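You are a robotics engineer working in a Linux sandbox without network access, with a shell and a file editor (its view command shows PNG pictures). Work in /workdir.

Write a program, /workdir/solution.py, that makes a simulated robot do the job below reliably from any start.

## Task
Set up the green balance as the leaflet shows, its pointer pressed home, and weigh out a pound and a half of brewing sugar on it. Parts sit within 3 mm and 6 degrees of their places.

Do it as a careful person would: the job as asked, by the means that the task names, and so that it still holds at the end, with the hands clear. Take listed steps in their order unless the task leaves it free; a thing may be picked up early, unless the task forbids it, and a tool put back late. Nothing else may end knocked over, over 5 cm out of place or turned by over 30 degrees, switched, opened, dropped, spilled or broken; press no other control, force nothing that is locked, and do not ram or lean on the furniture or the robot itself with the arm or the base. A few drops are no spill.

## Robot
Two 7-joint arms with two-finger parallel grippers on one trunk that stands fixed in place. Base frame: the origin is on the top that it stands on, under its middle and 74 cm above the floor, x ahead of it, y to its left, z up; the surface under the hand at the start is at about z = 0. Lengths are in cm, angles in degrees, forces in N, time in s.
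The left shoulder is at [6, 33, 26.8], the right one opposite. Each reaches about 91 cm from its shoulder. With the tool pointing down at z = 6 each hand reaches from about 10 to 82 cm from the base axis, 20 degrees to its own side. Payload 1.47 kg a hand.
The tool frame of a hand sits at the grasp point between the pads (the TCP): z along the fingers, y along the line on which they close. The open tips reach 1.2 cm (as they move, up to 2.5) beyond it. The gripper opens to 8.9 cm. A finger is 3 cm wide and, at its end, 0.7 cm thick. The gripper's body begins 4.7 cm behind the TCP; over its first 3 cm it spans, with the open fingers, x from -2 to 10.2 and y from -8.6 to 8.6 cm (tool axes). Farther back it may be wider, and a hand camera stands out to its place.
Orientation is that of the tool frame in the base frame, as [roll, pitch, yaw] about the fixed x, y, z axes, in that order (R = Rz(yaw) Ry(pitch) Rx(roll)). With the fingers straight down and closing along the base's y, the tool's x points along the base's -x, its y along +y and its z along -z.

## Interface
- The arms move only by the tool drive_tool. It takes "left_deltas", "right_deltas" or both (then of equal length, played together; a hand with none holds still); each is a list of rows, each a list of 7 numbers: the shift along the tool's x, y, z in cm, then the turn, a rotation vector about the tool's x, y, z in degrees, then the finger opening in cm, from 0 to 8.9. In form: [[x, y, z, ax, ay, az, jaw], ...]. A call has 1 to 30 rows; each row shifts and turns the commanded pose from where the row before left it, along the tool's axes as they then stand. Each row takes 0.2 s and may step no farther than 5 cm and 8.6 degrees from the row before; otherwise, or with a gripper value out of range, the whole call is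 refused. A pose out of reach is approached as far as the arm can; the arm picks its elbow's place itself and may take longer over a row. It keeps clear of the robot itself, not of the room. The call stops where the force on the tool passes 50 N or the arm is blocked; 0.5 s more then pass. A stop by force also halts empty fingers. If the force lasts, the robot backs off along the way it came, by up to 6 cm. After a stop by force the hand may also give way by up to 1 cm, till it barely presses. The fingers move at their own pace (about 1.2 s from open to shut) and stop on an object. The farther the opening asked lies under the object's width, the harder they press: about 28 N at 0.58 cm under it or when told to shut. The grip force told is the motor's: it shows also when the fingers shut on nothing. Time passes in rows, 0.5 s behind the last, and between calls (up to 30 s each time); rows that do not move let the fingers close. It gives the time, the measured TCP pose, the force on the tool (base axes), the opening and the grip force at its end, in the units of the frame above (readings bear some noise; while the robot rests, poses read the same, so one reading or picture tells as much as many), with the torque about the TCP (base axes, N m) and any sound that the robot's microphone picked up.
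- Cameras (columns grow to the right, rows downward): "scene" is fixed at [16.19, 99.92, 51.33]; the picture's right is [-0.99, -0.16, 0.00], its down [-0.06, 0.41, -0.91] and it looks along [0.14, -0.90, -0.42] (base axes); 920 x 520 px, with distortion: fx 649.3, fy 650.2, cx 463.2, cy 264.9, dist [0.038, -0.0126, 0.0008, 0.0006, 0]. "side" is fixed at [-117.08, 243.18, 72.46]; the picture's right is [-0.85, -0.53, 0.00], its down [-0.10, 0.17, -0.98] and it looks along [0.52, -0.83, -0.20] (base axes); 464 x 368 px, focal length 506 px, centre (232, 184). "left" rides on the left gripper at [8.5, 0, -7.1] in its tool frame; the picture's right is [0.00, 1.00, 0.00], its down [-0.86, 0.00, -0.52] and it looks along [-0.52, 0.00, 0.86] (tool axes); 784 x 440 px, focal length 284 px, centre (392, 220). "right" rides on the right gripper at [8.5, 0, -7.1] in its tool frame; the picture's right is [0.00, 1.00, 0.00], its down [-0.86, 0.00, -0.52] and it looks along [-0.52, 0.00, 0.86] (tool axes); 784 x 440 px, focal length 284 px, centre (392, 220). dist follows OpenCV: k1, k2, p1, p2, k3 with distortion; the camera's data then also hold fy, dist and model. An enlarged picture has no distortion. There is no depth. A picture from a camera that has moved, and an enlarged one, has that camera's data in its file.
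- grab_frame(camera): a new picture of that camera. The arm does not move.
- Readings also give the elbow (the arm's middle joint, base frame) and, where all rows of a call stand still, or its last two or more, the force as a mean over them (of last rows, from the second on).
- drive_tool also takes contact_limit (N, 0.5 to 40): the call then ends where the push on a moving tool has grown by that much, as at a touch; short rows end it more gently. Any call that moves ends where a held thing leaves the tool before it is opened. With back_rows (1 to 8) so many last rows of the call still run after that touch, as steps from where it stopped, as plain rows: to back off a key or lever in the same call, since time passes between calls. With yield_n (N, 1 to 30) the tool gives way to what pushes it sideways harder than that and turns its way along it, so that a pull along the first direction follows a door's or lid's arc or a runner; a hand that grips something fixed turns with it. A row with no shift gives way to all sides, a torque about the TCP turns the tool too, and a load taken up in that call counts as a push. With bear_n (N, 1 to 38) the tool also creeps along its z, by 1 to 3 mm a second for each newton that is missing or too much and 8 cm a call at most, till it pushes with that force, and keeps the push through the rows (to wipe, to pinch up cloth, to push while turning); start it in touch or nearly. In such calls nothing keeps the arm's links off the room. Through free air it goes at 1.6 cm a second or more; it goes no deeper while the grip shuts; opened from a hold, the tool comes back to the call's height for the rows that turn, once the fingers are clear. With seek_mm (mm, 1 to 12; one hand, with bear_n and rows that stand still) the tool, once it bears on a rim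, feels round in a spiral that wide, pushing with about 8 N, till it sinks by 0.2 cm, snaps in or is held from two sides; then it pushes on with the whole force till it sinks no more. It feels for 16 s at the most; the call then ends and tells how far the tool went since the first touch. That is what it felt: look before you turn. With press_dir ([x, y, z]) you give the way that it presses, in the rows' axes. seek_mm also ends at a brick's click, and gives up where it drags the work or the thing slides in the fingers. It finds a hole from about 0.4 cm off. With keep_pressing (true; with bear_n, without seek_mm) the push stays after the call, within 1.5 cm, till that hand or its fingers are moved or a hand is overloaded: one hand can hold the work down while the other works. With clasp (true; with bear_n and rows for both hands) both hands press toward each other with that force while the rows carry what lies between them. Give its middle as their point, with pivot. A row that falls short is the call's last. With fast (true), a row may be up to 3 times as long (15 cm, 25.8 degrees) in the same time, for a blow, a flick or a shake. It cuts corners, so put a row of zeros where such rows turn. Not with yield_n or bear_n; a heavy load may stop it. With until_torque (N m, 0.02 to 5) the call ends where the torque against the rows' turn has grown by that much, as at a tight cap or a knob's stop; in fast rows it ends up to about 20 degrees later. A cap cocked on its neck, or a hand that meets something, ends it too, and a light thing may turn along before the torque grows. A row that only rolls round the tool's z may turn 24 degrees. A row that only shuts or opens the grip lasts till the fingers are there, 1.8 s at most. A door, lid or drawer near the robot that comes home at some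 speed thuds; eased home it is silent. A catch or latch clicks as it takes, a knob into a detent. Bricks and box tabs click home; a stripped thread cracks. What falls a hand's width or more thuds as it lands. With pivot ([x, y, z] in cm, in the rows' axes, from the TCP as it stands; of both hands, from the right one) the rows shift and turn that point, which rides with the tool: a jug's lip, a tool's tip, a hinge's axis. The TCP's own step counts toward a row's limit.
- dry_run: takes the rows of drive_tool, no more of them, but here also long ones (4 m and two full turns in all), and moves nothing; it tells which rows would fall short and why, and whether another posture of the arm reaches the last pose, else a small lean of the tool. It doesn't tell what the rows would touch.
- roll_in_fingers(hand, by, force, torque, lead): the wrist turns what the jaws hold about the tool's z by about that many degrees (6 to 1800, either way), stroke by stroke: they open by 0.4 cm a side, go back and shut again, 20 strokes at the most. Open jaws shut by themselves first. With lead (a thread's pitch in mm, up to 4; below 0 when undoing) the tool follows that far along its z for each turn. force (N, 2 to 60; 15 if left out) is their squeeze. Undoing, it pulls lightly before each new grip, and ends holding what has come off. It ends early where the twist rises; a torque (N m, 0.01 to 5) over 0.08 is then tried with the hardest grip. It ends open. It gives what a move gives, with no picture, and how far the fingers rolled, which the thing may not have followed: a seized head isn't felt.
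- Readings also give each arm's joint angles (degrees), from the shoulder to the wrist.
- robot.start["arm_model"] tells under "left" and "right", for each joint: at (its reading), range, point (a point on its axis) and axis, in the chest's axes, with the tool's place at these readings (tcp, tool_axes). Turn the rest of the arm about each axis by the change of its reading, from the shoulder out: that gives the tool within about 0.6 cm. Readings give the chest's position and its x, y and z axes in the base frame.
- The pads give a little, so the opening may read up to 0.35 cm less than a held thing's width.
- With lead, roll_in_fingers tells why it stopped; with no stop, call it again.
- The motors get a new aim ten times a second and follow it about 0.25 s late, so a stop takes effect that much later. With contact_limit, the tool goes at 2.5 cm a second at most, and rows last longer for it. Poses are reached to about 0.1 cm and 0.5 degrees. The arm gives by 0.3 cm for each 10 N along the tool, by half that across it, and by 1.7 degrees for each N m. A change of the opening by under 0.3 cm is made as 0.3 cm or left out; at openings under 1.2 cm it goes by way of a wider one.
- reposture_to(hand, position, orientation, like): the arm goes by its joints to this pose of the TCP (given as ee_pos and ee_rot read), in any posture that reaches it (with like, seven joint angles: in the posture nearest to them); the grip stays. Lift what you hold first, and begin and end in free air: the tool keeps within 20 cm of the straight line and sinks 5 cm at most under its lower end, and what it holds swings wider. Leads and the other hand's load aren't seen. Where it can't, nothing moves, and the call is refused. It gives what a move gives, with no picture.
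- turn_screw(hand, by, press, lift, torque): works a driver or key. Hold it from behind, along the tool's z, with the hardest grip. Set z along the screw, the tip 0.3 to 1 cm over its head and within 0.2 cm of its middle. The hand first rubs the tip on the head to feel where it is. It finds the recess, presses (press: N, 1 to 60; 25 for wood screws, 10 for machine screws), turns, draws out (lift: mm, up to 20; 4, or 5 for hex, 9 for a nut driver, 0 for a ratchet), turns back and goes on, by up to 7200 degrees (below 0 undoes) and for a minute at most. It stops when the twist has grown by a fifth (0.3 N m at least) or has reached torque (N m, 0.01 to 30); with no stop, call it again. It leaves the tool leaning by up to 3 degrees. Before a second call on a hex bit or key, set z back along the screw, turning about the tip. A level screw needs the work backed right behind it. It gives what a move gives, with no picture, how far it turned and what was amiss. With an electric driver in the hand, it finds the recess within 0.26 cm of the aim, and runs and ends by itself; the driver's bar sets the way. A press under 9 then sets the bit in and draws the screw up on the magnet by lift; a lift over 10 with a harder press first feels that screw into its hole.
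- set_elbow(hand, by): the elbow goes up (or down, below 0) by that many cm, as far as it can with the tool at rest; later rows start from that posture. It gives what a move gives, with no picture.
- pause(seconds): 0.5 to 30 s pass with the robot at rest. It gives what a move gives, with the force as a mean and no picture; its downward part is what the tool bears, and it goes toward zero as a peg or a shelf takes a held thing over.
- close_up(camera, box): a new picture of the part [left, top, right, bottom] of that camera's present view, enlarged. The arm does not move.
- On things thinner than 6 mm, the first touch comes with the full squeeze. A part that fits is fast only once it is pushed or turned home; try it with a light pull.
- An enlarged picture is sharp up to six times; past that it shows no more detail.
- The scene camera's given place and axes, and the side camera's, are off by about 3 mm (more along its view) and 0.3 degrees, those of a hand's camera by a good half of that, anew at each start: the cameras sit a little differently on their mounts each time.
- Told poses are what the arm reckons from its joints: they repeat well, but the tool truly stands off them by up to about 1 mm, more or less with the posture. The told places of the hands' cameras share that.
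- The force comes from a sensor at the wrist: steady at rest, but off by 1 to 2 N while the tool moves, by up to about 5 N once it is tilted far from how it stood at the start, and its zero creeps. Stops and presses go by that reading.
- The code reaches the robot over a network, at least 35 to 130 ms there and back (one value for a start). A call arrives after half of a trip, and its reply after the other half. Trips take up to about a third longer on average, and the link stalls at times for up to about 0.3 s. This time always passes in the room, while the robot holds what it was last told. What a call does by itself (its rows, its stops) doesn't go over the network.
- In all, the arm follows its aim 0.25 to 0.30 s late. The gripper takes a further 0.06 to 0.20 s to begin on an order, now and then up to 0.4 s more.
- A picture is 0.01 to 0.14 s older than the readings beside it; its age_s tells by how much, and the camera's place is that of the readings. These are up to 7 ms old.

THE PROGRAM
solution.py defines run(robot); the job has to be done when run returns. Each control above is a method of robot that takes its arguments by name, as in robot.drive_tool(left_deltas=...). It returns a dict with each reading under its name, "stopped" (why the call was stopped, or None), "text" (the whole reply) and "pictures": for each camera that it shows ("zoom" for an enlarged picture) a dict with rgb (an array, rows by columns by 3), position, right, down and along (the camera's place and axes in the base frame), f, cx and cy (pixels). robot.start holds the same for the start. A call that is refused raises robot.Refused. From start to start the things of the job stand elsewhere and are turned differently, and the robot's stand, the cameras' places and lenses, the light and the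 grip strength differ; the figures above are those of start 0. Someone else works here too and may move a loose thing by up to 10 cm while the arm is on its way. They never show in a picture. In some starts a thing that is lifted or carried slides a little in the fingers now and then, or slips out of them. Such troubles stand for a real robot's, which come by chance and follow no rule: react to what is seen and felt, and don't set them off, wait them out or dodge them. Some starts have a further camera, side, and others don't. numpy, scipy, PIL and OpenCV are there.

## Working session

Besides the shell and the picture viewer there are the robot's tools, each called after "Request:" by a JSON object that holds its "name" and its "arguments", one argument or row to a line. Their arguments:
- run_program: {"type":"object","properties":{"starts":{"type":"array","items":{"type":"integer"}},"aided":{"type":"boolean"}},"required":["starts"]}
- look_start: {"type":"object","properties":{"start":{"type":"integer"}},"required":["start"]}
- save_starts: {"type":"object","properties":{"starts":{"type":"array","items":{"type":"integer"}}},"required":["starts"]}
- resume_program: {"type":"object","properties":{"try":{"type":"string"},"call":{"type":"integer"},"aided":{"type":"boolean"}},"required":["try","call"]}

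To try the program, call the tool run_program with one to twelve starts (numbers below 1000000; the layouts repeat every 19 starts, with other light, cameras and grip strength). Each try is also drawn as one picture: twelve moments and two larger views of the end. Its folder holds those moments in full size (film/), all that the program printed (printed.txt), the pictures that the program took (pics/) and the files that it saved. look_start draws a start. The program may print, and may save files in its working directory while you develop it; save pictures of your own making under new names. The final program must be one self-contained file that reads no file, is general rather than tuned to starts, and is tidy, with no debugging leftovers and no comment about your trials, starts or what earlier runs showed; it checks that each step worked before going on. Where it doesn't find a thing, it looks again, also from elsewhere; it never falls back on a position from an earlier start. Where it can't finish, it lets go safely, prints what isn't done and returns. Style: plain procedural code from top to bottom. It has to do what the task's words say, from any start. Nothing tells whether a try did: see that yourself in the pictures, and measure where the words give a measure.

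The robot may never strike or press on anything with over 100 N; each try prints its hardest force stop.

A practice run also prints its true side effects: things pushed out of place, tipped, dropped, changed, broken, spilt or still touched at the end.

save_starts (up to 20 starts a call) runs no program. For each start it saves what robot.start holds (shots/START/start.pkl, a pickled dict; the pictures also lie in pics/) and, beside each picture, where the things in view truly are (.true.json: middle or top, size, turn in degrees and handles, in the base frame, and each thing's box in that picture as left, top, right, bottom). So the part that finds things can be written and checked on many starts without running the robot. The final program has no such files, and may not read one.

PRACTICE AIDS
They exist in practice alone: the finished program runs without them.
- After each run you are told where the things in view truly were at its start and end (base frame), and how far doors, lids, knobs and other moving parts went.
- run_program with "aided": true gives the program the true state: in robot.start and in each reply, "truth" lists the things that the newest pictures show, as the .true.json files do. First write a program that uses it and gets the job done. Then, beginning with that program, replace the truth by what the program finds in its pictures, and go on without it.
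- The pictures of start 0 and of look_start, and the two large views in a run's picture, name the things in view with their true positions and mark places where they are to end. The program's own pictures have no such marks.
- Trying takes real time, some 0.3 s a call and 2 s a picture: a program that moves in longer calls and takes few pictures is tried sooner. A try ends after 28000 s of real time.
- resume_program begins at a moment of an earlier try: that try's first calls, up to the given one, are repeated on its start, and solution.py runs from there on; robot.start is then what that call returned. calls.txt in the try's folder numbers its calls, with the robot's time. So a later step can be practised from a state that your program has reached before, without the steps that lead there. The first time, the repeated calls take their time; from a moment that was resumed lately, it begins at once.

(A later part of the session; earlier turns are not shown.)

```bash
cd /workdir && sed -n 1290,1788p solution.py
```

```text
    body, middle = placed(part.kind.shape, pose), carried(pose, part.kind.middle)
    on_balance = body.points[:, 2].min() > 7 and pose[2, 2] > 0.95
    obstacles = {hand: bodies(state, part, *ignored) + fixtures(state, hand) for hand in SIDES}
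    grip_costs, widths, picks = map(np.array, zip(*grasps(part.kind, pose)))
    for poor in state.poor_picks:
        grip_costs += 2 * (np.abs(picks - poor) < [0.45, 0.45, 0.45, 2]).all(axis=(1, 2))
    goal_costs, ends = map(np.array, zip(*goals))
    places = ends @ (inverse(pose) @ picks)[:, None]
    marks = (places * np.sqrt(np.arange(2, 18)).reshape(4, 4)).sum(axis=(2, 3)) + widths[:, None]
    costs = np.array([
        (grip_costs + strain(hand, picks))[:, None] + goal_costs + strain(hand, places)
        + np.abs(twist_of(hand, places) - twist_of(hand, picks)[:, None]) / 500
        + 1.5 * (hand != nearer_hand(state, middle))
        + max(0, -side * carried(inverse(state.balance), middle)[1]) / 10
        for hand, side in SIDES.items()])
    openings, ways, judged, misses = {}, {}, np.zeros(costs.shape, bool), 0
    while costs.min() < limit and misses < 20:
        side, grasp, goal = np.unravel_index(costs.argmin(), costs.shape)
        hand, place = list(SIDES)[side], places[grasp, goal]
        plan = SimpleNamespace(hand=hand, width=widths[grasp], pick=picks[grasp], goal=ends[goal],
                               hold=inverse(picks[grasp]) @ pose, cost=costs[side, grasp, goal],
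                               depth=0.6, slack=0.9, approach=np.zeros(3),
                               opening=openings.get((hand, grasp)))
        if plan.opening is None:
            cost, openings[hand, grasp] = pick_cost(state, part, plan, body, obstacles[hand])
            costs[side, grasp] += cost
        elif not judged[side, grasp, goal]:
            same = np.abs(marks - marks[grasp, goal]) < 1e-7
            costs[side, same] += place_cost(state, plan, place, obstacles[hand])
            judged[side, same] = True
        elif (hand, grasp) not in ways:
            empty, loaded = hand_shape(plan.opening), loaded_hand(part, plan)
            cost_in, way_in = way_out(empty, plan.pick, obstacles[hand] + [body], 0.05)
            cost_up, way_up = ((0, 4 * Z) if on_balance
                               else way_out(loaded, plan.pick, obstacles[hand], -0.2))
            costs[side, grasp] += cost_in + cost_up
            ways[hand, grasp] = way_in, way_up
        elif clear_of_robot(state, hand, plan.pick, place):
            plan.way_in, plan.way_up = ways[hand, grasp]
            return plan
        else:
            misses += 1
            costs[side, (np.abs(picks - plan.pick)[:, None, :3, :3].max(axis=(2, 3)) < 0.15)
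                  & (np.abs(places - place)[..., :3, :3].max(axis=(2, 3)) < 0.3)] = np.inf
    return None


def seat_goals(state, part):
    """The poses in which the part may be let go at its seat."""
    depth = part.seat.mouth - part.seat.place[2]
    return [(8 * (lift / depth) ** 2, seat_pose(state, part) @ frame(lift * Z, turn(angle * Z)))
            for angle in part.kind.turns for lift in part.seat.lifts]


def room_at(state, part, points):
    """How far the other things are from the points and from the air above them."""
    others = joined(bodies(state, part) + [state.room, ROBOT])
    return np.min([distances(points + z * Z, others) for z in (0.2, 1.5, 8)], axis=0)


def free_spots(state, part):
    """Places on the board or the table to set the part down: first those that are roomy, near
    and easy to reach, with neither the balance nor the leaflet on the way."""
    points = carried(state.balance, corners(range(-8, 30, 2), range(-52, 45, 2), [0]))
    radius = part.kind.size.max() / 2
    edges = np.array([ground(state, points + (radius + 0.5) * spoke) for spoke in spokes(90, 360)])
    points = (points + edges[0, :, None] * Z)[(edges == edges[0]).all(axis=0)]
    room = room_at(state, part, points) - radius
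    reach = np.min([length((points - joint)[:, :2], axis=1) for joint in SHOULDERS.values()], 0)
    between = placed(joined([FRAME, LEAFLET]), state.balance)
    scores = (np.minimum(room, 7) + np.minimum(reach, 36) / 4
              - length(points - part.last_seen, axis=1) / 12
              - 2 * hidden(part.last_seen, points + Z, between))
    spots = []
    for index in np.argsort(-scores):
        if room[index] > 1 and all(length(points[index] - spot) > 8 for spot in spots):
            spots.append(points[index])
    return spots[:3]


def resting_goals(sort, spot, up, yaws=ROUND):
    """Poses of the part at rest on the spot with its direction `up` upward."""
    middle = spot + abs(sort.size @ up) / 2 * Z
    return [(0, frame(middle, turn(yaw * Z) @ turn(swing(up, Z))) @ frame(-sort.middle))
            for yaw in yaws]


def can_lift(state, part, limit, ignored=()):
    return plan_move(state, part, part.pose, [(0, shifted(part.pose, 20 * Z))], limit, ignored)


def plan_relay(state, part):
    """A move to a pose on the bench from which the part is easier to take to its seat."""
    sort, spots = part.kind, free_spots(state, part) if can_lift(state, part, HARD) else []
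    for spot in spots if among(Z, sort.rests) else ():
        plan = plan_move(state, part, part.pose, resting_goals(sort, spot, Z), EASY)
        if plan:
            return plan
    sides = [side * up for up in sort.rests if up is not Z for side in (1, -1)]
    for spot, heading in itertools.product(spots if sides else (), (180, 135, 225, 90, 270)):
        up = max(sides, key=lambda side: part.pose[2, :3] @ side)
        goals = resting_goals(sort, spot, up, [heading - bearing(turn(swing(up, Z)) @ Z)])
        plan = plan_move(state, part, part.pose, goals, HARD)
        if plan and plan_move(state, part, plan.goal, seat_goals(state, part), EASY):
            return plan
    return None


def plan_clearing(state, part):
    """Another part of the job that is in this one's way, and a move that sets it aside."""
    others = [other for other in state.things if other.seat and other.pose is not None
              and not other.seated and other is not part]
    for other in sorted(others, key=lambda other: length(other.last_seen - part.last_seen))[:3]:
        if can_lift(state, part, HARD, [other]):
            for spot in free_spots(state, other):
                plan = plan_move(state, other, other.pose, resting_goals(other.kind, spot, Z), HARD)
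                if plan:
                    return other, plan
    return part, None


def good_pushes(state, part):
    """Strokes along which the part can slide, those that gain it the most room first."""
    body, pushes = placed(part.kind.shape, part.pose), []
    foot = np.r_[part.last_seen[:2], body.points[:, 2].min() + 0.3]
    board = placed(BOARD, state.balance)
    obstacles = bodies(state, part) + [state.room, board]
    for spoke in spokes(30, 360):
        shifts = np.outer(range(2, 27, 2), state.balance[:3, :3] @ spoke)
        free = [gap(placed(body, frame(shift + 0.5 * Z)), obstacles) > -0.15 for shift in shifts]
        gains = (np.minimum(room_at(state, part, foot + shifts), 6)
                 + np.minimum(distances(foot + shifts, board), 2) * (foot[2] < BOARD_TOP)
                 - length(shifts, axis=1) / 10 + state.random.uniform())
        if free[0]:
            best = gains[np.logical_and.accumulate(free)].argmax()
            pushes.append((gains[best], shifts[best] + 3 * unit(shifts[best])))
    return [shift for _, shift in sorted(pushes, key=lambda push: -push[0])[:7]]


def plan_nudge(state, part):
    """A stroke of the finger tips, from behind the part, that pushes it towards more room."""
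    body = placed(part.kind.shape, part.pose)
    foot = np.r_[part.last_seen[:2], body.points[:, 2].min()]
    for push in good_pushes(state, part):
        grips = []
        for height in (0.3, 1.05):
            behind = foot + height * Z - np.outer(np.arange(-3, 12, 0.6), unit(push))
            touching = np.flatnonzero(distances(behind + 0.2 * Z, body) < 0.2)
            grips += [grip(point, spoke, 0.0, ((0, 0), (0, 1.35)), height + index / 2)
                      for last in touching[-1:] for spoke in spokes(15)
                      for index, point in enumerate(behind[last + 1:last + 5])]
        plan = grips and plan_move(state, thing_of(part.name, kind(body, grips)), frame(),
                                   [(0, frame(push))], HARD, [part])
        if plan:
            return plan
    return None


# ---------------------------------------------------------------------------------------------
# Handling a part
# ---------------------------------------------------------------------------------------------

def holding(state, plan):
    return (abs(state.reading[plan.hand + "_width"] - plan.width - 0.15) < 0.42
            and state.reading[plan.hand + "_gripper_force"] > 5)


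def let_go(state, hand):
    width = max(state.opening[hand] + SQUEEZE, state.reading[hand + "_width"])
    set_jaws(state, hand, width + RELEASE)
    rise(state, hand, 6)


def reach_in(state, plan):
    """Takes the hand along its way in. A touch just short of the pick will do, and becomes the
    pick; gives whether the hand is there."""
    hand = plan.hand
    touched = (move(state, hand, shifted(plan.pick, plan.way_in))
               or move(state, hand, plan.pick, 0.4, 5))
    if apart(tool(state, hand), plan.pick)[0] > 0.5:
        return False
    if touched:
        plan.pick = shifted(tool(state, hand), 0.15 * unit(plan.way_in))
        move(state, hand, plan.pick, touch=15)
    return True


def pick_up(state, part, plan):
    """Takes the part as planned and lifts it clear; gives whether it is in the hand."""
    hand = plan.hand
    stand_aside(state, OTHER[hand])
    if travel(state, hand, shifted(plan.pick, plan.way_in + 2 * Z), plan.opening):
        return False
    view = picture(state, hand, part.last_seen, part.kind.size.max() + 6)
    pose, support = fit(part.kind.shape, part.pose, [view], bodies(state, part),
                        (0.15, 0.15, 0, 0, 0, 3))
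    if support < 0.2 or length(carried(pose, part.kind.middle) - part.last_seen) > 0.6:
        return False
    plan.pick = pose @ inverse(plan.hold)
    if reach_in(state, plan):
        plan.hold = inverse(plan.pick) @ pose
        set_jaws(state, hand, plan.width - SQUEEZE)
        for shift in (0.5 * Z, plan.way_up):
            if not holding(state, plan) or move(state, hand, shifted(plan.pick, shift), 0.4, 15):
                break
        else:
            part.pose = None
            tip_beam(state, tilt_with(state))
            return True
        set_jaws(state, hand, plan.opening)
    move(state, hand, shifted(plan.pick, plan.way_in), touch=15)
    return False


def measure_hold(state, part, plan):
    """Sees with both cameras how the part sits in the fingers, where it may have slid down, and
    keeps that in the plan; gives whether the part still sits about as it was taken."""
    shape, hand_pose = part.kind.shape, tool(state, plan.hand)
    axes, expected, blockers = hand_pose[:3, :3], hand_pose @ plan.hold, bodies(state)
    target = carried(expected, part.kind.middle) - 2 * Z
    views = [picture(state, hand, target, part.kind.size.max() + 8) for hand in SIDES]
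    for view in views:
        register(state, view, blockers[1:] + [placed(shape, expected)])
    slides = [*np.outer((0, 0.6, 1.2, 1.8), -axes[2] * [1, 0, 1]), 0.6 * X, -0.6 * X]
    fits = [best_fit(shape, shifted(expected, axes @ slide), views, blockers,
                     (0.3, 0.05, 0.3, 1, 6, 1), axes) for slide in slides]
    pose, support = max(fits, key=lambda result: result[1] + 0.03 * (result is fits[0]))
    shown = sum(visible(view, carried(pose, shape.points), blockers).mean() for view in views)
    if support < FOUND * min(shown, 1):
        return False
    plan.hold = inverse(hand_pose) @ pose
    return True


def nearest_goal(part, plan, hand_pose):
    """The plan's goal, for a round part turned about its axis as the part is now."""
    if part.kind.turns is not ROUND:
        return plan.goal
    angle = bearing((inverse(plan.goal) @ hand_pose @ plan.hold)[:, 0])
    return plan.goal @ frame(axes=turn(angle * Z))


def lower(state, plan, place):
    """Lowers the hand to the place, slowly where the part enters its seat, and gives way where
    it rubs; gives how far above the place it got."""
    hand, depth = plan.hand, plan.depth
    for height, step in ((depth + 1.5, 0.5), (depth + 0.3, 0.25)):
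        if move(state, hand, shifted(place, height * Z), step, 4):
            return height
    for _ in range(4):
        path = [tool(state, hand)]
        for height, step in ((max(depth - 0.6, 0), 0.1), (0.3, 0.3), (-0.05, 0.1)):
            if path[-1][2, 3] > place[2, 3] + height:
                path += line(at_height(place, path[-1][2, 3]), shifted(place, height * Z), step)
        stopped = drive(state, hand, path[1:], contact_limit=4)
        short = tool(state, hand)[2, 3] - place[2, 3]
        if not stopped or not holding(state, plan) or short < 0.9 or short > depth - 0.4:
            break
        place = shifted(place, 0.06 * unit(np.array(state.reading[hand + "_force"]) * [1, 1, 0]))
    return short


def put_down(state, part, plan):
    """Carries the held part to the plan's goal, feels round for the way in if it has to, and
    leaves the part there once it is in; gives whether it did."""
    hand = plan.hand
    hover = shifted(plan.goal @ inverse(plan.hold), plan.approach + (plan.depth + 2) * Z)
    stopped = travel(state, hand, hover, load=loaded_hand(part, plan))
    for offset in np.vstack([0 * X, ring(0.12, 0, 6), 0 * X, ring(0.24, 0, 8)]):
        part.last_seen = carried(tool(state, hand) @ plan.hold, part.kind.middle)
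        if not holding(state, plan):
            part.last_seen[2] = 4
            break
        if stopped or not (offset.any() or measure_hold(state, part, plan)):
            break
        place = shifted(nearest_goal(part, plan, tool(state, hand)), offset) @ inverse(plan.hold)
        short = lower(state, plan, place)
        if short < plan.slack * plan.depth and holding(state, plan):
            note(part, tool(state, hand) @ plan.hold)
            let_go(state, hand)
            return True
        rise(state, hand, plan.depth + 2 - short)
    return False


def put_back(state, part, plan):
    """Lowers the held part till it touches, where it was lifted from or, if that was on the
    balance, on a free spot."""
    back = shifted(plan.pick, plan.way_up * [1, 1, 0])
    foot = (back @ plan.hold)[:3, 3]
    for spot in free_spots(state, part)[:1] if foot[2] > PIVOT[2] else ():
        back = shifted(back, spot - foot)
    travel(state, plan.hand, shifted(back, 7 * Z), load=loaded_hand(part, plan))
    move(state, plan.hand, back, 0.3, 3)
    part.last_seen = carried(tool(state, plan.hand) @ plan.hold, part.kind.middle)


def shift_part(state, part, plan):
    """Carries out a planned move; gives whether the part got to the goal. If it didn't, the hand
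    puts back what it still holds, and that grasp is noted as a poor one."""
    if pick_up(state, part, plan):
        if put_down(state, part, plan):
            return True
        if holding(state, plan):
            put_back(state, part, plan)
        let_go(state, plan.hand)
    state.poor_picks.append(plan.pick)
    return False


def nudge(state, plan):
    """Carries out a planned push."""
    hand = plan.hand
    stand_aside(state, OTHER[hand])
    if not travel(state, hand, shifted(plan.pick, plan.way_in + 2 * Z), 0.4):
        if reach_in(state, plan):
            move(state, hand, plan.goal @ plan.pick, 0.4, 8)
            move(state, hand, plan.pick, touch=15)
        move(state, hand, shifted(plan.pick, plan.way_in), touch=15)


def press_home(state, part):
    """Grips the pointer's needle just above its hub and presses it down, harder each time; gives
    whether it was heard to snap home, or else bore the hardest press."""
    hand = nearer_hand(state, part.last_seen)
    point = carried(seat_pose(state, part), (2.6 + tip(0.4)) * Z)
    over = min((frame(point, state.balance[:3, :3] @ turn(yaw * Z) @ DOWN) for yaw in (0, 180)),
               key=lambda pose: strain(hand, pose))
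    home = False
    if not (travel(state, hand, shifted(over, 6 * Z), 2.5) or move(state, hand, over, 0.4, 4)):
        set_jaws(state, hand, 0)
        for force in (12, 20, 28, 38, 38):
            if not home and 0.2 < state.reading[hand + "_width"] < 0.9:
                play(state, hand, [frame()] * 11, bear_n=force)
                home = "snap" in str(state.reading.get("heard"))
        home = home or (state.reading[hand + "_force"][2] > 35
                        and tool(state, hand)[2, 3] > point[2] - 1.2)
        play(state, hand, [frame()] * 8, bear_n=3)
        set_jaws(state, hand, 2.5)
    rise(state, hand, 6)
    return home


# ---------------------------------------------------------------------------------------------
# Checking the balance
# ---------------------------------------------------------------------------------------------

def seat_error(state, part):
    """Measures the part in its seat; gives how far it is off, as a share of what is allowed."""
    seat = seat_pose(state, part)
    middle = carried(seat, part.kind.middle)
    views = views_around(state, middle, 22)
    for view in views:
        register(state, view, bodies(state)[1:])
    pose, support = best_fit(part.kind.shape, seat, views, bodies(state, part),
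                             (0.3, 0.3, 0.2, 3, 3, 6))
    note(part, pose if support > 0.25 else None)
    if part.pose is None:
        return np.inf
    shift, lean = part.last_seen - middle, length(swing(pose[:3, 2], Z))
    yaw = 0 if part.kind.turns is ROUND else bearing((inverse(seat) @ pose)[:, 0])
    return max(max(length(shift[:2]), shift[2] / 2, lean / 20) / part.seat.leeway, abs(yaw) / 4.5)


def check_seat(state, part):
    """Sees whether the part, which was left at its seat, sits in it; a push fit is pressed home."""
    part.seated, part.pose = True, seat_pose(state, part)
    tip_beam(state, tilt_with(state))
    part.seated = (seat_error(state, part) < 1 + 0.1 * part.tries
                   and (not part.seat.push_fit or press_home(state, part)))


def review(state):
    """After a mishap, sees how the beam stands and whether the pan and its load are in place."""
    views = views_around(state, carried(state.balance, 9 * Z), 24)
    loose = [thing for thing in state.things if not thing.seated]
    supports = {}
    for tilt in (-1, -0.5, 0, 0.5, 1):
        tip_beam(state, tilt)
        supports[tilt] = fit(joined(bodies(state, *loose)), frame(), views, [],
                             (0.05, 0.05, 0.02, 0, 0, 0), 0.12)[1]
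    tip_beam(state, max(supports, key=supports.get))
    for part in state.things[::-1]:
        if part.seated and part.seat.place[1] < 0:
            part.seated = seat_error(state, part) < 1.5


# ---------------------------------------------------------------------------------------------
# The job
# ---------------------------------------------------------------------------------------------

TRIES = 14


def take_handiest(state, part):
    """Of like parts, lets this one stand for one astray on the balance, or the most upright."""
    alike = [other for other in state.things
             if other.kind is part.kind and not other.seated and other.pose is not None]
    other = max(alike, default=part,
                key=lambda other: (other.last_seen[2] > 9, round(other.pose[2, 2], 1)))
    part.pose, other.pose = other.pose, part.pose
    part.last_seen, other.last_seen = other.last_seen, part.last_seen


def at_seat(state, part):
    return (part.last_seen is not None
            and length((part.last_seen - seat_pose(state, part)[:3, 3])[:2]) < 3 * part.seat.leeway)


def seat_part(state, part, plan):
    """Carries out a planned move to the part's seat, and follows the beam down as it tips."""
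    lifted = (plan.goal - seat_pose(state, part))[2, 3] > 0.1
    before, after = tilt_with(state), tilt_with(state, part)
    plan.goal = shifted(plan.goal, seat_rise(part, (before if lifted else after) - state.tilt))
    plan.depth = part.seat.mouth + seat_rise(part, before)[2] - plan.goal[2, 3]
    plan.slack, plan.approach = part.seat.slack, state.balance[:3, :3] @ part.seat.approach
    if shift_part(state, part, plan) or (part.pose is None and at_seat(state, part)):
        check_seat(state, part)


def work_on(state, part):
    """Takes the part to its seat if that is easy, or else to where it will be. A part that can't
    be taken at all is pushed into the open, or a neighbour is moved out of its way."""
    check_neighbours(state, part)
    plan = plan_move(state, part, part.pose, seat_goals(state, part), HARD)
    relay = None if plan and plan.cost < EASY else plan_relay(state, part)
    if relay and (not plan or relay.cost < plan.cost - 3):
        shift_part(state, part, relay)
    elif plan:
        seat_part(state, part, plan)
    else:
        push = plan_nudge(state, part)
        other, clearing = (None, None) if push and part.tries % 3 else plan_clearing(state, part)
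        if clearing:
            shift_part(state, other, clearing)
        elif push:
            nudge(state, push)


def assemble(state):
    """Seats the parts in the leaflet's order; gives what went wrong, or None."""
    while parts := [part for part in state.things if part.seat and not part.seated]:
        part = parts[0]
        part.tries += 1
        if part.tries > TRIES:
            return f"the {part.name} could not be set home"
        for other in parts:
            if other.pose is None and other.last_seen is not None:
                locate(state, other)
        take_handiest(state, part)
        if not locate(state, part):
            return f"the {part.name} was not found"
        work_on(state, part)
        if not part.seated and (part.pose is None or at_seat(state, part)):
            review(state)
    return None


def do_job(state):
    """Looks over the bench, works through the leaflet and reads the pointer; gives what went
    wrong, or None."""
    if not find_balance(state):
        return "the balance was not found"
    views = calibrate(state, "right") + calibrate(state, "left")
    find_walls(state, views)
    find_missing(state, views)
    if any(thing.pose is None for thing in state.things):
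        find_missing(state, views + overview(state, "left", True) + overview(state, "right", True))
    trouble = assemble(state)
    pointer = next(part for part in state.things if part.seat.push_fit)
    if not trouble and (seat_error(state, pointer) > 1
                        or abs((inverse(state.balance) @ pointer.pose)[1, 2]) > 0.04):
        return "the pointer does not stand at zero"
    return trouble


def set_down_anywhere(state, hand):
    """Lowers what the hand still holds until it touches, and lets go of it."""
    if state.reading[hand + "_gripper_force"] > 5:
        move(state, hand, at_height(tool(state, hand), 0), touch=4)
        let_go(state, hand)


def run(robot):
    state = SimpleNamespace(robot=robot, reading=robot.start, things=kit(), balance=None, room=None,
                            tilt=0, poor_picks=[], random=np.random.default_rng(0), white={},
                            opening={hand: OPEN for hand in SIDES},
                            mount={hand: frame() for hand in SIDES},
                            skew={hand: np.zeros(3) for hand in SIDES})
    try:
        trouble = do_job(state)
    except robot.Refused as refusal:
        trouble = f"a call was refused ({refusal})"
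    for hand in SIDES if state.room else ():
        set_down_anywhere(state, hand)
        stand_aside(state, hand)
    left = ", ".join(part.name for part in state.things if part.seat and not part.seated)
    print(f"Not done: {trouble}. Still to be put in place: {left or 'nothing'}." if trouble
          else "The balance is set up and the sugar weighed out.")
```

```bash
cd /workdir && cat > dev/seq.py <<'E'
import sys,glob,re,itertools
for d in sorted(glob.glob('runs/021_*')+glob.glob('runs/022_*')):
    calls=[l.split() for l in open(d+'/calls.txt')]
    s=''.join({'dry_run':'P','close_up':'c','grab_frame':'g','drive_tool':'d','reposture_to':'r'}[c[3]] for c in calls)
    plans=[m.start() for m in re.finditer('P+',s)]
    out=[]
    for a,b in zip(plans,plans[1:]+[len(s)]):
        seg=s[a:b]
        t=re.sub('r+','-',seg)
        t=re.sub('d+',lambda m:str(len(m.group())),t)
        t=re.sub('P+','',t)
        out.append((a+1,t))
    print(d[5:],'moves planned',len(plans))
    if len(plans)>9 or '-v' in sys.argv:
        for a,t in out: print('   ',a,t)
E
python dev/seq.py | grep planned; python dev/seq.py -v | grep -A9 022_start157
```

```text
021_start133 moves planned 13
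021_start135 moves planned 10
021_start136 moves planned 10
021_start137 moves planned 11
021_start140 moves planned 9
021_start142 moves planned 10
021_start144 moves planned 9
021_start145 moves planned 12
021_start148 moves planned 14
021_start149 moves planned 12
021_start150 moves planned 10
021_start151 moves planned 11
022_start153 moves planned 12
022_start157 moves planned 9
022_start158 moves planned 12
022_start160 moves planned 10
022_start162 moves planned 12
022_start165 moves planned 10
022_start166 moves planned 11
022_start157 moves planned 9
    82 1-1c6-cc14-c-c-c-c-c-cg
    145 1-1c5-1cc10-c-c-c1-8-c-c-cg
    220 1-1c5-1cc7-c-c-c-c-c-cg
    281 -1c5-cc6-c-c-c-c-c-cg
    336 1-1c5-1cc7-c-c-c-c-c-cg
    390 1-1c5-cc6-c-c-c-c-c-cg
    445 1-c5-1cc6-c-c-c-c-c-cg
    492 1-c5-1cc6-c-c-c-c-c-cg
    540 1-c5-1cc6-c-c-c-c-c-c-
```

```bash
cd /workdir && python dev/seq.py | sed 's/-c-c-c-c-c/-5c/g'
```

```text
021_start133 moves planned 13
    86 1-1c6-cc6-5c-cg
    141 1-8-5c-cg
    184 1-1c6-cc7-c-c-cg
    232 1-1c5-1cc5-1-c-c-c1-8-c-c-cg
    316 1-1c5-1cc9-5c-cg
    378 -1c5-5c-cg
    421 -1c5-cc6-5c-cg
    482 1-1c5-1cc7-5c-cg
    538 1-1c5-cc8-5c-cg
    598 1-c5-cc6-5c-cg
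    642 1-c5-cc6-5c-cg
    693 1-1c5-cc7-c-c-cg
    743 1-c5-1cc6-5c-c-
021_start135 moves planned 10
    80 1-1c6-cc6-5c-cg
    134 1-1c5-cc7-c-c-cg
    184 1-1c5-1cc6-c-c-c1-9-c-c-cg
    275 1-1c5-1cc9-5c-cg
    334 -1c5-1cc6-5c-cg
    394 1-1c5-1cc14-5c-cg
    453 1-1c5-cc22-5c-cg
    529 1-c6-cc6-5c-cg
    577 1-c5-1cc6-5c-cg
    624 1-c5-1cc6-5c-c-
021_start136 moves planned 10
    87 1-1c6-cc6-5c-cg-
    143 1-1c6-1cc7-c-c-cg
    193 1-1c5-1cc10-c-c-c1-7-c-c-cg
    276 1-1c5-1cc37-5c-cg
    366 -1c5-cc7-5c-cg
    422 1-1c5-1cc9-5c-cg
    482 1-1c5-cc6-5c-cg
    544 1-c5-cc6-5c-cg
    593 1-c5-cc6-5c-cg
    641 1-c5-cc6-5c-c-
021_start137 moves planned 11
    88 1-1c6-cc6-5c-cg
    138 -
    144 1-1c5-cc7-c-c-cg
    193 1-1c5-1cc27-c-c-c1-9-c-c-cg
    291 1-1c5-1cc9-5c-cg
    352 -1c5-cc6-5c-cg
    406 1-1c5-1cc28-5c-cg
    485 1-1c5-cc22-5c-cg
    561 1-c5-cc6-5c-cg
    606 1-c5-1cc6-5c-cg
    654 1-c5-1cc6-5c-c-
021_start140 moves planned 9
021_start142 moves planned 10
    80 1-1c6-cc6-5c-cg
    137 1-1c6-1cc7-c-c-cg
    185 1-1c5-1cc5-1-c-c-c1-9-c-c-cg
    271 1-1c5-1cc37-5c-cg
    360 -1c5-cc6-5c-cg
    418 1-1c5-1cc7-5c-cg
    472 1-1c5-cc6-5c-cg
    527 1-c5-1cc6-5c-cg
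    574 1-c5-1cc6-5c-cg
    622 1-c5-1cc6-5c-c-
021_start144 moves planned 9
021_start145 moves planned 12
    82 1-1c6-cc6-5c-cg
    131 1-1c5-1cc7-c-c-c1-9-c-c-cg
    207 1-1c5-1cc37-5c-cg
    293 -1c5-1cc6-5c-cg
    355 1-1c5-1-5c-cg
    408 1-1c5-1cc7-5c-cg
    471 1-1c9-c-c-cg
    519 1-1c5-cc22-5c-cg
    595 1-c6-1cc6-5c-cg
    642 1-c5-1cc6-5c-cg
    690 1-1c5-1cc5-1-c-c-cg
    740 1-c5-1cc6-5c-c-
021_start148 moves planned 14
    85 1-1c6-cc6-5c-cg
    133 -
    139 1-1c5-1cc1-5-5c-5c-c-cg
    213 -
    219 1-1c5-1cc7-c-c-cg
    265 1-1c5-1cc7-c-c-c1-9-c-c-cg
    354 1-1c5-1cc37-5c-cg
    440 1-1c5-cc6-5c-cg
    504 1-1c2-5c-cg
    550 1-1c5-1cc9-5c-cg
    616 1-1c5-cc22-5c-cg
    690 1-c5-1cc6-5c-cg
    733 1-c5-1cc6-5c-cg
    780 1-c5-1cc6-5c-c-
021_start149 moves planned 12
    81 1-1c6-cc6-5c-cg
    135 1-1c5-1cc7-c-c-cg
    192 1-1c5-1cc5-1-c-c-c1-9-c-c-cg
    267 1-1c5-1cc37-5c-cg
    356 -1c7-c-c-cg
    387 -1c7-c-c-cg
    418 -1c5-cc6-5c-cg
    472 1-1c5-1cc7-5c-cg
    527 1-1c5-cc6-5c-cg
    581 1-c5-1cc6-5c-cg
    635 1-c5-1cc6-5c-cg
    682 1-c5-1cc6-5c-c-
021_start150 moves planned 10
    87 1-1c6-cc6-5c-cg
    135 1-1c5-1cc7-c-c-c1-8-c-c-cg
    207 1-1c5-1cc9-5c-cg
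    263 -1c5-cc7-5c-cg
    316 1-1c5-1cc7-5c-cg
    372 1-1c5-cc6-5c-cg
    427 1-c5-1cc6-5c-cg
    473 1-c5-1cc6-5c-cg
    521 1-1c5-1cc7-c-c-cg
    566 1-c5-1cc6-5c-c-
021_start151 moves planned 11
    91 1-1c6-cc10-5c-cg
    150 1-1c6-cc7-c-c-cg
    193 1-1c5-1cc5-1-c-c-c1-9-c-c-cg
    274 1-1c5-1cc41-5c-cg
    367 -1c5-cc6-5c-cg
    420 1-1c5-1cc7-5c-cg
    478 1-1c5-cc6-5c-cg
    536 1-c5-1cc6-5c-cg
    580 1-c5-1cc6-5c-cg
    627 1-1c5-1cc7-c-c-cg
    675 1-c5-1cc6-5c-c-
022_start153 moves planned 12
    88 1-1c6-cc6-5c-cg
    143 1-1c6-cc7-5c-5c-c-cg
    225 1-1c2-5c-cg
    260 1-1c6-cc7-c-c-cg
    300 1-1c6-1cc27-c-c-c1-8-c-c-cg
    399 1-1c5-1cc51-5c-cg
    501 -1c5-cc6-5c-cg
    555 1-1c5-1cc9-5c-cg
    615 1-1c5-cc22-5c-cg
    690 1-c5-1cc6-5c-cg
    736 1-c5-1cc6-5c-cg
    782 1-c5-1cc6-5c-c-
022_start157 moves planned 9
022_start158 moves planned 12
    86 1-1c6-cc6-5c-cg
    133 -
    139 1-1c6-1cc7-c-c-cg
    188 1-1c5-1cc5-1-c-c-c1-9-c-c-cg
    262 1-1c5-1cc7-5c-cg
    319 1-1c5-cc6-5c-cg
    375 1-1c5-1cc7-5c-cg
    429 1-1c5-cc6-5c-cg
    488 1-c5-1cc6-5c-cg
    535 1-c5-1cc6-5c-cg
    587 1-c5-3-5c-5c-5c-5c-cg
    688 1-c5-1cc6-5c-c-
022_start160 moves planned 10
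    83 1-1c6-cc6-5c-cg
    130 1-1c6-cc7-c-c-cg
    173 1-1c5-1cc7-c-c-c1-9-c-c-cg
    247 1-1c5-1cc7-5c-cg
    306 1-1c5-cc6-5c-cg
    361 1-1c5-1cc7-5c-cg
    410 1-1c5-cc7-5c-cg
    463 1-c5-cc6-5c-cg
    514 1-c5-cc6-5c-cg
    562 1-c6-cc6-5c-c-
022_start162 moves planned 12
    91 1-1c6-cc6-5c-cg
    148 1-1c5-1cc6-c-c-c1-9-c-c-cg
    220 1-1c5-1cc7-5c-cg
    279 1-1c5-1cc6-5c-cg
    338 1-1c7-1-c-c-cg
    376 1-1c5-3-5c-5c-5cg
    459 1-1c5-1cc7-5c-cg
    514 1-1c5-2-1-5c-5c-5cg
    599 1-1c5-cc6-5c-cg
    656 1-c6-1cc6-5c-cg
    710 1-c5-1cc6-5c-cg
    759 1-c5-1cc6-5c-c-
022_start165 moves planned 10
    84 1-1c6-cc6-5c-cg-
    142 1-1c6-cc7-c-c-cg
    187 1-1c5-1cc5-1-c-c-c1-8-c-c-cg
    279 1-1c5-1cc7-5c-cg
    338 -1c5-cc6-5c-cg
    394 1-1c5-1cc7-5c-cg
    454 1-1c5-cc6-5c-cg
    512 1-c5-1cc6-5c-cg
    563 1-c5-1cc6-5c-cg
    608 1-c5-cc6-5c-c-
022_start166 moves planned 11
    82 1-1c6-cc6-5c-cg
    130 1-1c5-cc7-c-c-cg
    171 1-1c5-1cc7-c-c-c1-8-c-c-cg
    247 1-1c7-1-c-c-cg
    284 1-1c5-1cc9-5c-cg
    342 -1c5-cc6-5c-cg
    395 1-1c5-1cc7-5c-cg
    449 1-1c5-cc6-5c-cg
    506 1-c5-1cc6-5c-cg
    556 1-c5-1cc6-5c-cg
    603 1-c5-1cc6-5c-c-
```

```bash
cd /workdir && cat > dev/inc.py <<'E'
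import sys,glob,os,json
from PIL import Image,ImageDraw
def sheet(name,rows,W=200,H=170,N=8):
    lines=[]
    for run,a,b in rows:
        fs=[f for f in sorted(glob.glob(f'runs/{run}/pics/*.png')) if a<=int(os.path.basename(f)[:3])<=b]
        for i in range(0,len(fs),N): lines.append((run,fs[i:i+N]))
    im=Image.new('RGB',(W*N,H*len(lines)))
    d=ImageDraw.Draw(im)
    for r,(run,fs) in enumerate(lines):
        for c,f in enumerate(fs):
            p=Image.open(f).convert('RGB'); p.thumbnail((W,H)); im.paste(p,(c*W,r*H))
            d.text((c*W+2,r*H+2),run[-3:]+' '+os.path.basename(f)[:3],fill='yellow')
    im.save(name); print(name,im.size)
sheet('pics/inc_a.png',[('022_start162',330,475),('022_start162',505,615)])
sheet('pics/inc_b.png',[('022_start153',135,300),('022_start158',580,700)])
sheet('pics/inc_c.png',[('021_start149',350,432),('022_start166',240,300)])
E
python dev/inc.py; sed -n 376,402p runs/022_start162/calls.txt | tr '\n' ';'; echo; sed -n 514,540p runs/022_start162/calls.txt | tr '\n' ';'; echo; sed -n 587,612p runs/022_start158/calls.txt | tr '\n' ';'
```

```text
pics/inc_a.png (1600, 1020)
pics/inc_b.png (1600, 1190)
pics/inc_c.png (1600, 510)
376 571.6 s dry_run;377 573.1 s drive_tool;378 575.2 s reposture_to;379 576.3 s reposture_to;380 577.5 s reposture_to;381 578.5 s reposture_to;382 582.1 s drive_tool;383 582.2 s close_up;384 584.3 s drive_tool;385 587.5 s drive_tool;386 590.6 s drive_tool;387 592.0 s drive_tool;388 595.0 s drive_tool;389 596.4 s reposture_to;390 597.4 s reposture_to;391 598.8 s reposture_to;392 600.4 s drive_tool;393 603.9 s drive_tool;394 605.6 s drive_tool;395 606.7 s reposture_to;396 608.3 s reposture_to;397 608.4 s close_up;398 609.4 s reposture_to;399 610.4 s reposture_to;400 611.5 s reposture_to;401 612.7 s reposture_to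;402 612.8 s close_up;
514 766.8 s dry_run;515 769.7 s drive_tool;516 772.2 s reposture_to;517 774.8 s reposture_to;518 777.3 s reposture_to;519 778.5 s reposture_to;520 779.5 s reposture_to;521 783.3 s drive_tool;522 783.4 s close_up;523 785.3 s drive_tool;524 788.6 s drive_tool;525 790.4 s drive_tool;526 791.8 s drive_tool;527 794.7 s drive_tool;528 796.4 s reposture_to;529 798.0 s drive_tool;530 801.5 s drive_tool;531 802.7 s reposture_to;532 804.6 s drive_tool;533 805.8 s reposture_to;534 806.8 s reposture_to;535 809.5 s reposture_to;536 812.2 s reposture_to;537 814.2 s reposture_to;538 814.3 s close_up;539 815.3 s reposture_to;540 816.8 s reposture_to;
587 886.3 s dry_run;588 887.9 s drive_tool;589 888.8 s reposture_to;590 890.0 s reposture_to;591 891.0 s reposture_to;592 892.2 s reposture_to;593 893.4 s reposture_to;594 893.5 s close_up;595 895.4 s drive_tool;596 898.6 s drive_tool;597 900.5 s drive_tool;598 901.9 s drive_tool;599 904.7 s drive_tool;600 906.1 s reposture_to;601 907.2 s reposture_to;602 908.1 s reposture_to;603 909.7 s drive_tool;604 913.1 s drive_tool;605 914.8 s drive_tool;606 915.9 s reposture_to;607 918.2 s reposture_to;608 919.6 s reposture_to;609 920.8 s reposture_to;610 923.1 s reposture_to;611 924.6 s reposture_to;612 925.8 s reposture_to;
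```

View /workdir/pics/inc_a.png

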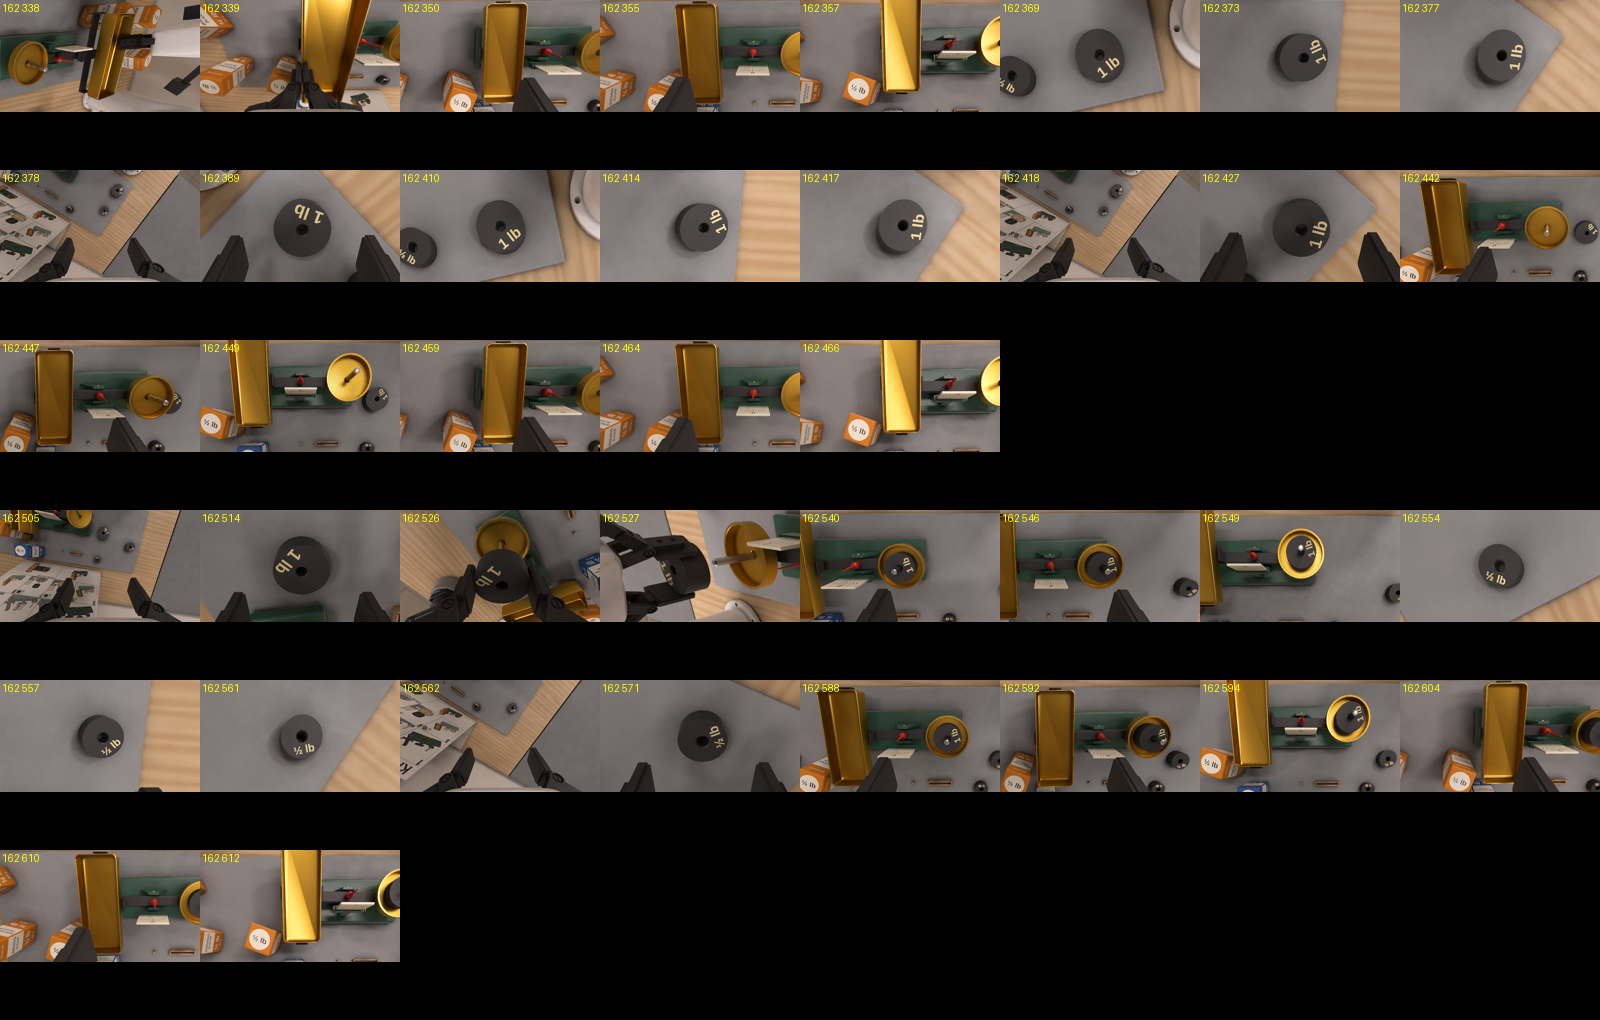

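View /workdir/pics/inc_b.png

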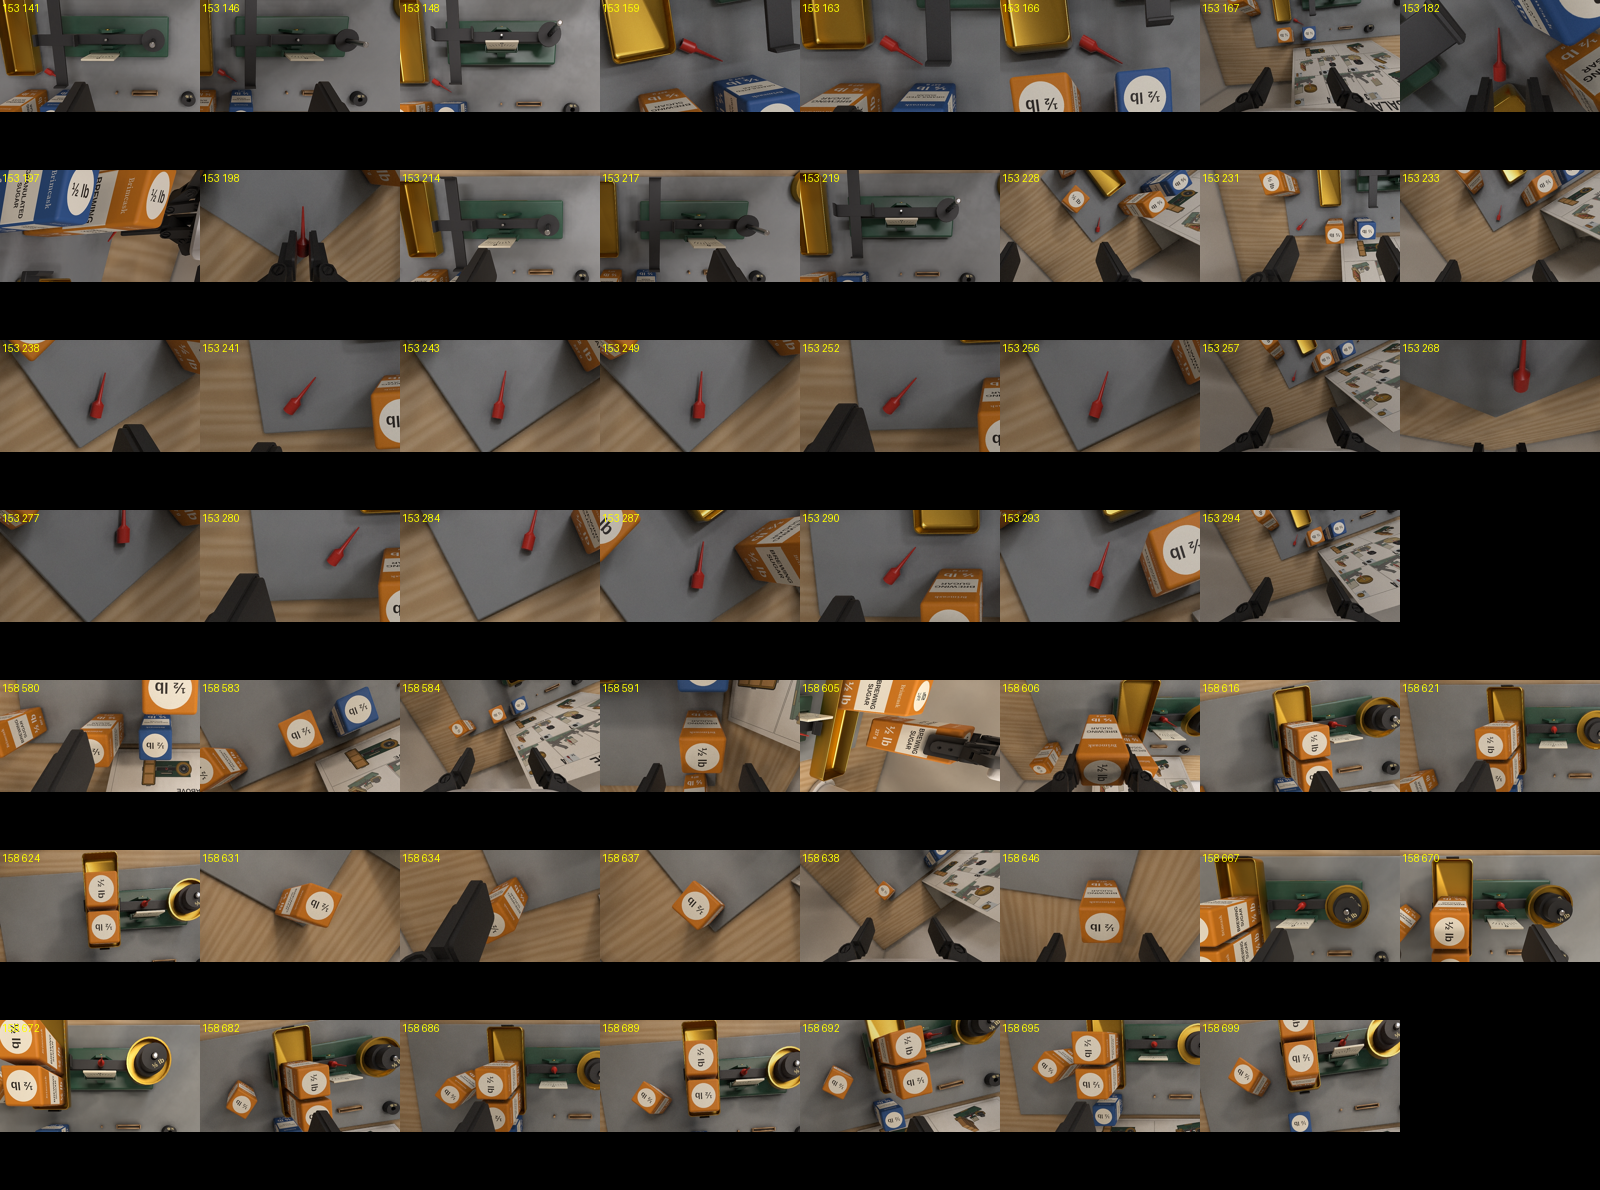

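View /workdir/pics/inc_c.png

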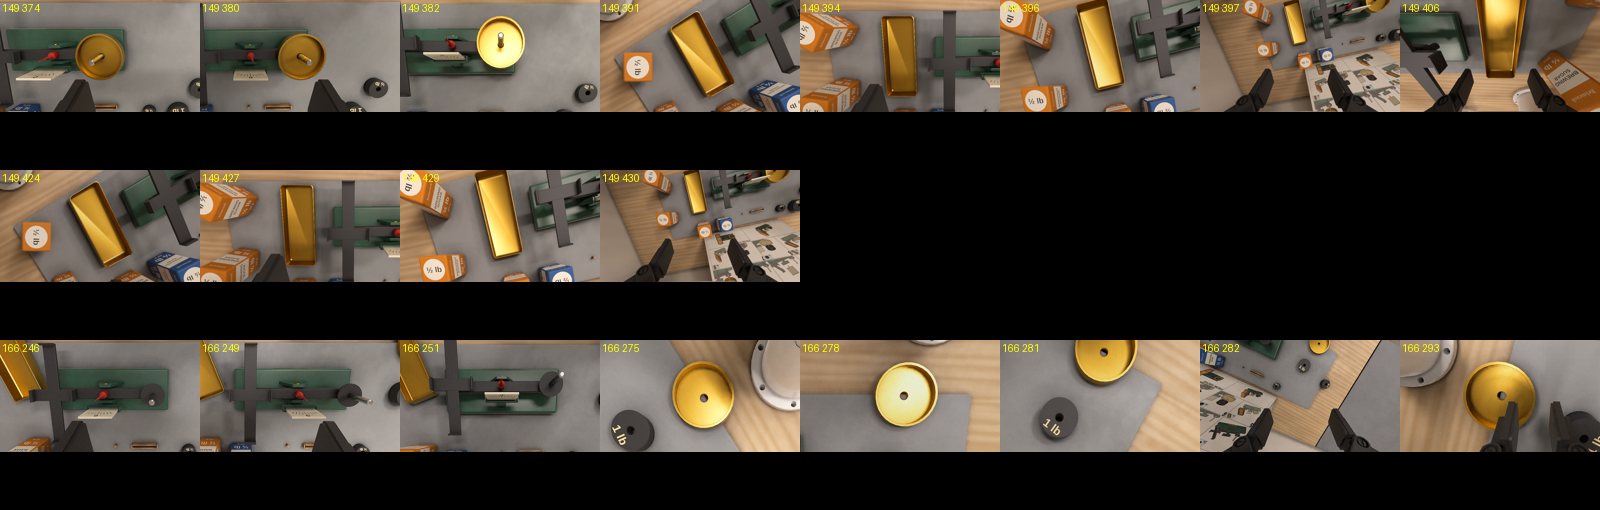

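```bash
cd /workdir && cp solution.py dev/final_solution.py && md5sum solution.py runs/022_start166/solution.py && python - <<'E'
for run,a,n in [('021_start149',356,20),('021_start149',387,20),('022_start162',338,22),('022_start166',247,22),('022_start153',143,36)]:
    L=[l.split() for l in open(f'/workdir/runs/{run}/calls.txt')]
    print(run,' '.join(f'{l[0]}:{l[3][:5]}@{l[1]}' for l in L[a-1:a-1+n]))
E
cat > solution.py <<'E'
def run(robot):
    print("stopped:", robot.start.get("stopped"))
    print(robot.start["text"][:900])
E
```

```text
636e381e9dfadb95dfa84e4f733b0aaa  solution.py
636e381e9dfadb95dfa84e4f733b0aaa  runs/022_start166/solution.py
021_start149 356:dry_r@547.0 357:repos@550.2 358:repos@552.0 359:repos@553.7 360:repos@554.9 361:repos@555.8 362:drive@559.1 363:close@559.2 364:drive@561.0 365:drive@564.2 366:drive@566.5 367:drive@567.8 368:drive@569.8 369:drive@571.4 370:drive@572.5 371:repos@573.6 372:repos@574.5 373:repos@575.4 374:repos@576.2 375:repos@577.4
021_start149 387:dry_r@589.2 388:repos@590.6 389:repos@592.7 390:repos@593.7 391:repos@594.8 392:repos@595.7 393:drive@599.0 394:close@599.1 395:drive@601.1 396:drive@604.3 397:drive@606.0 398:drive@607.4 399:drive@609.5 400:drive@611.2 401:drive@612.6 402:repos@613.6 403:repos@614.5 404:repos@615.4 405:repos@616.2 406:repos@617.3
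022_start162 338:dry_r@513.9 339:drive@515.8 340:repos@518.5 341:repos@521.1 342:repos@523.7 343:repos@525.0 344:repos@526.1 345:repos@527.1 346:drive@530.9 347:close@531.0 348:drive@533.1 349:drive@536.1 350:drive@538.2 351:drive@539.6 352:drive@541.3 353:drive@543.0 354:drive@544.6 355:repos@545.8 356:repos@546.8 357:repos@547.7 358:repos@548.6 359:repos@549.5
022_start166 247:dry_r@390.4 248:drive@392.7 249:repos@395.3 250:repos@397.8 251:repos@400.2 252:repos@401.4 253:repos@402.5 254:repos@403.4 255:drive@407.4 256:close@407.5 257:drive@409.6 258:drive@412.8 259:drive@414.7 260:drive@416.1 261:drive@417.6 262:drive@419.4 263:drive@421.0 264:repos@422.2 265:repos@423.2 266:repos@424.1 267:repos@424.9 268:drive@426.9
022_start153 143:dry_r@212.7 144:dry_r@213.4 145:dry_r@215.2 146:dry_r@216.7 147:drive@218.9 148:repos@220.6 149:repos@222.3 150:repos@223.5 151:repos@224.6 152:repos@225.7 153:repos@226.6 154:drive@230.6 155:close@230.6 156:drive@232.8 157:drive@235.8 158:drive@237.6 159:drive@238.9 160:drive@241.7 161:drive@243.3 162:repos@244.1 163:repos@245.1 164:repos@246.6 165:repos@248.1 166:repos@249.1 167:repos@250.2 168:repos@251.6 169:close@251.7 170:close@251.8 171:drive@253.6 172:drive@255.0 173:drive@256.8 174:drive@258.4 175:drive@261.8 176:drive@263.4 177:drive@265.6 178:repos@266.9
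```

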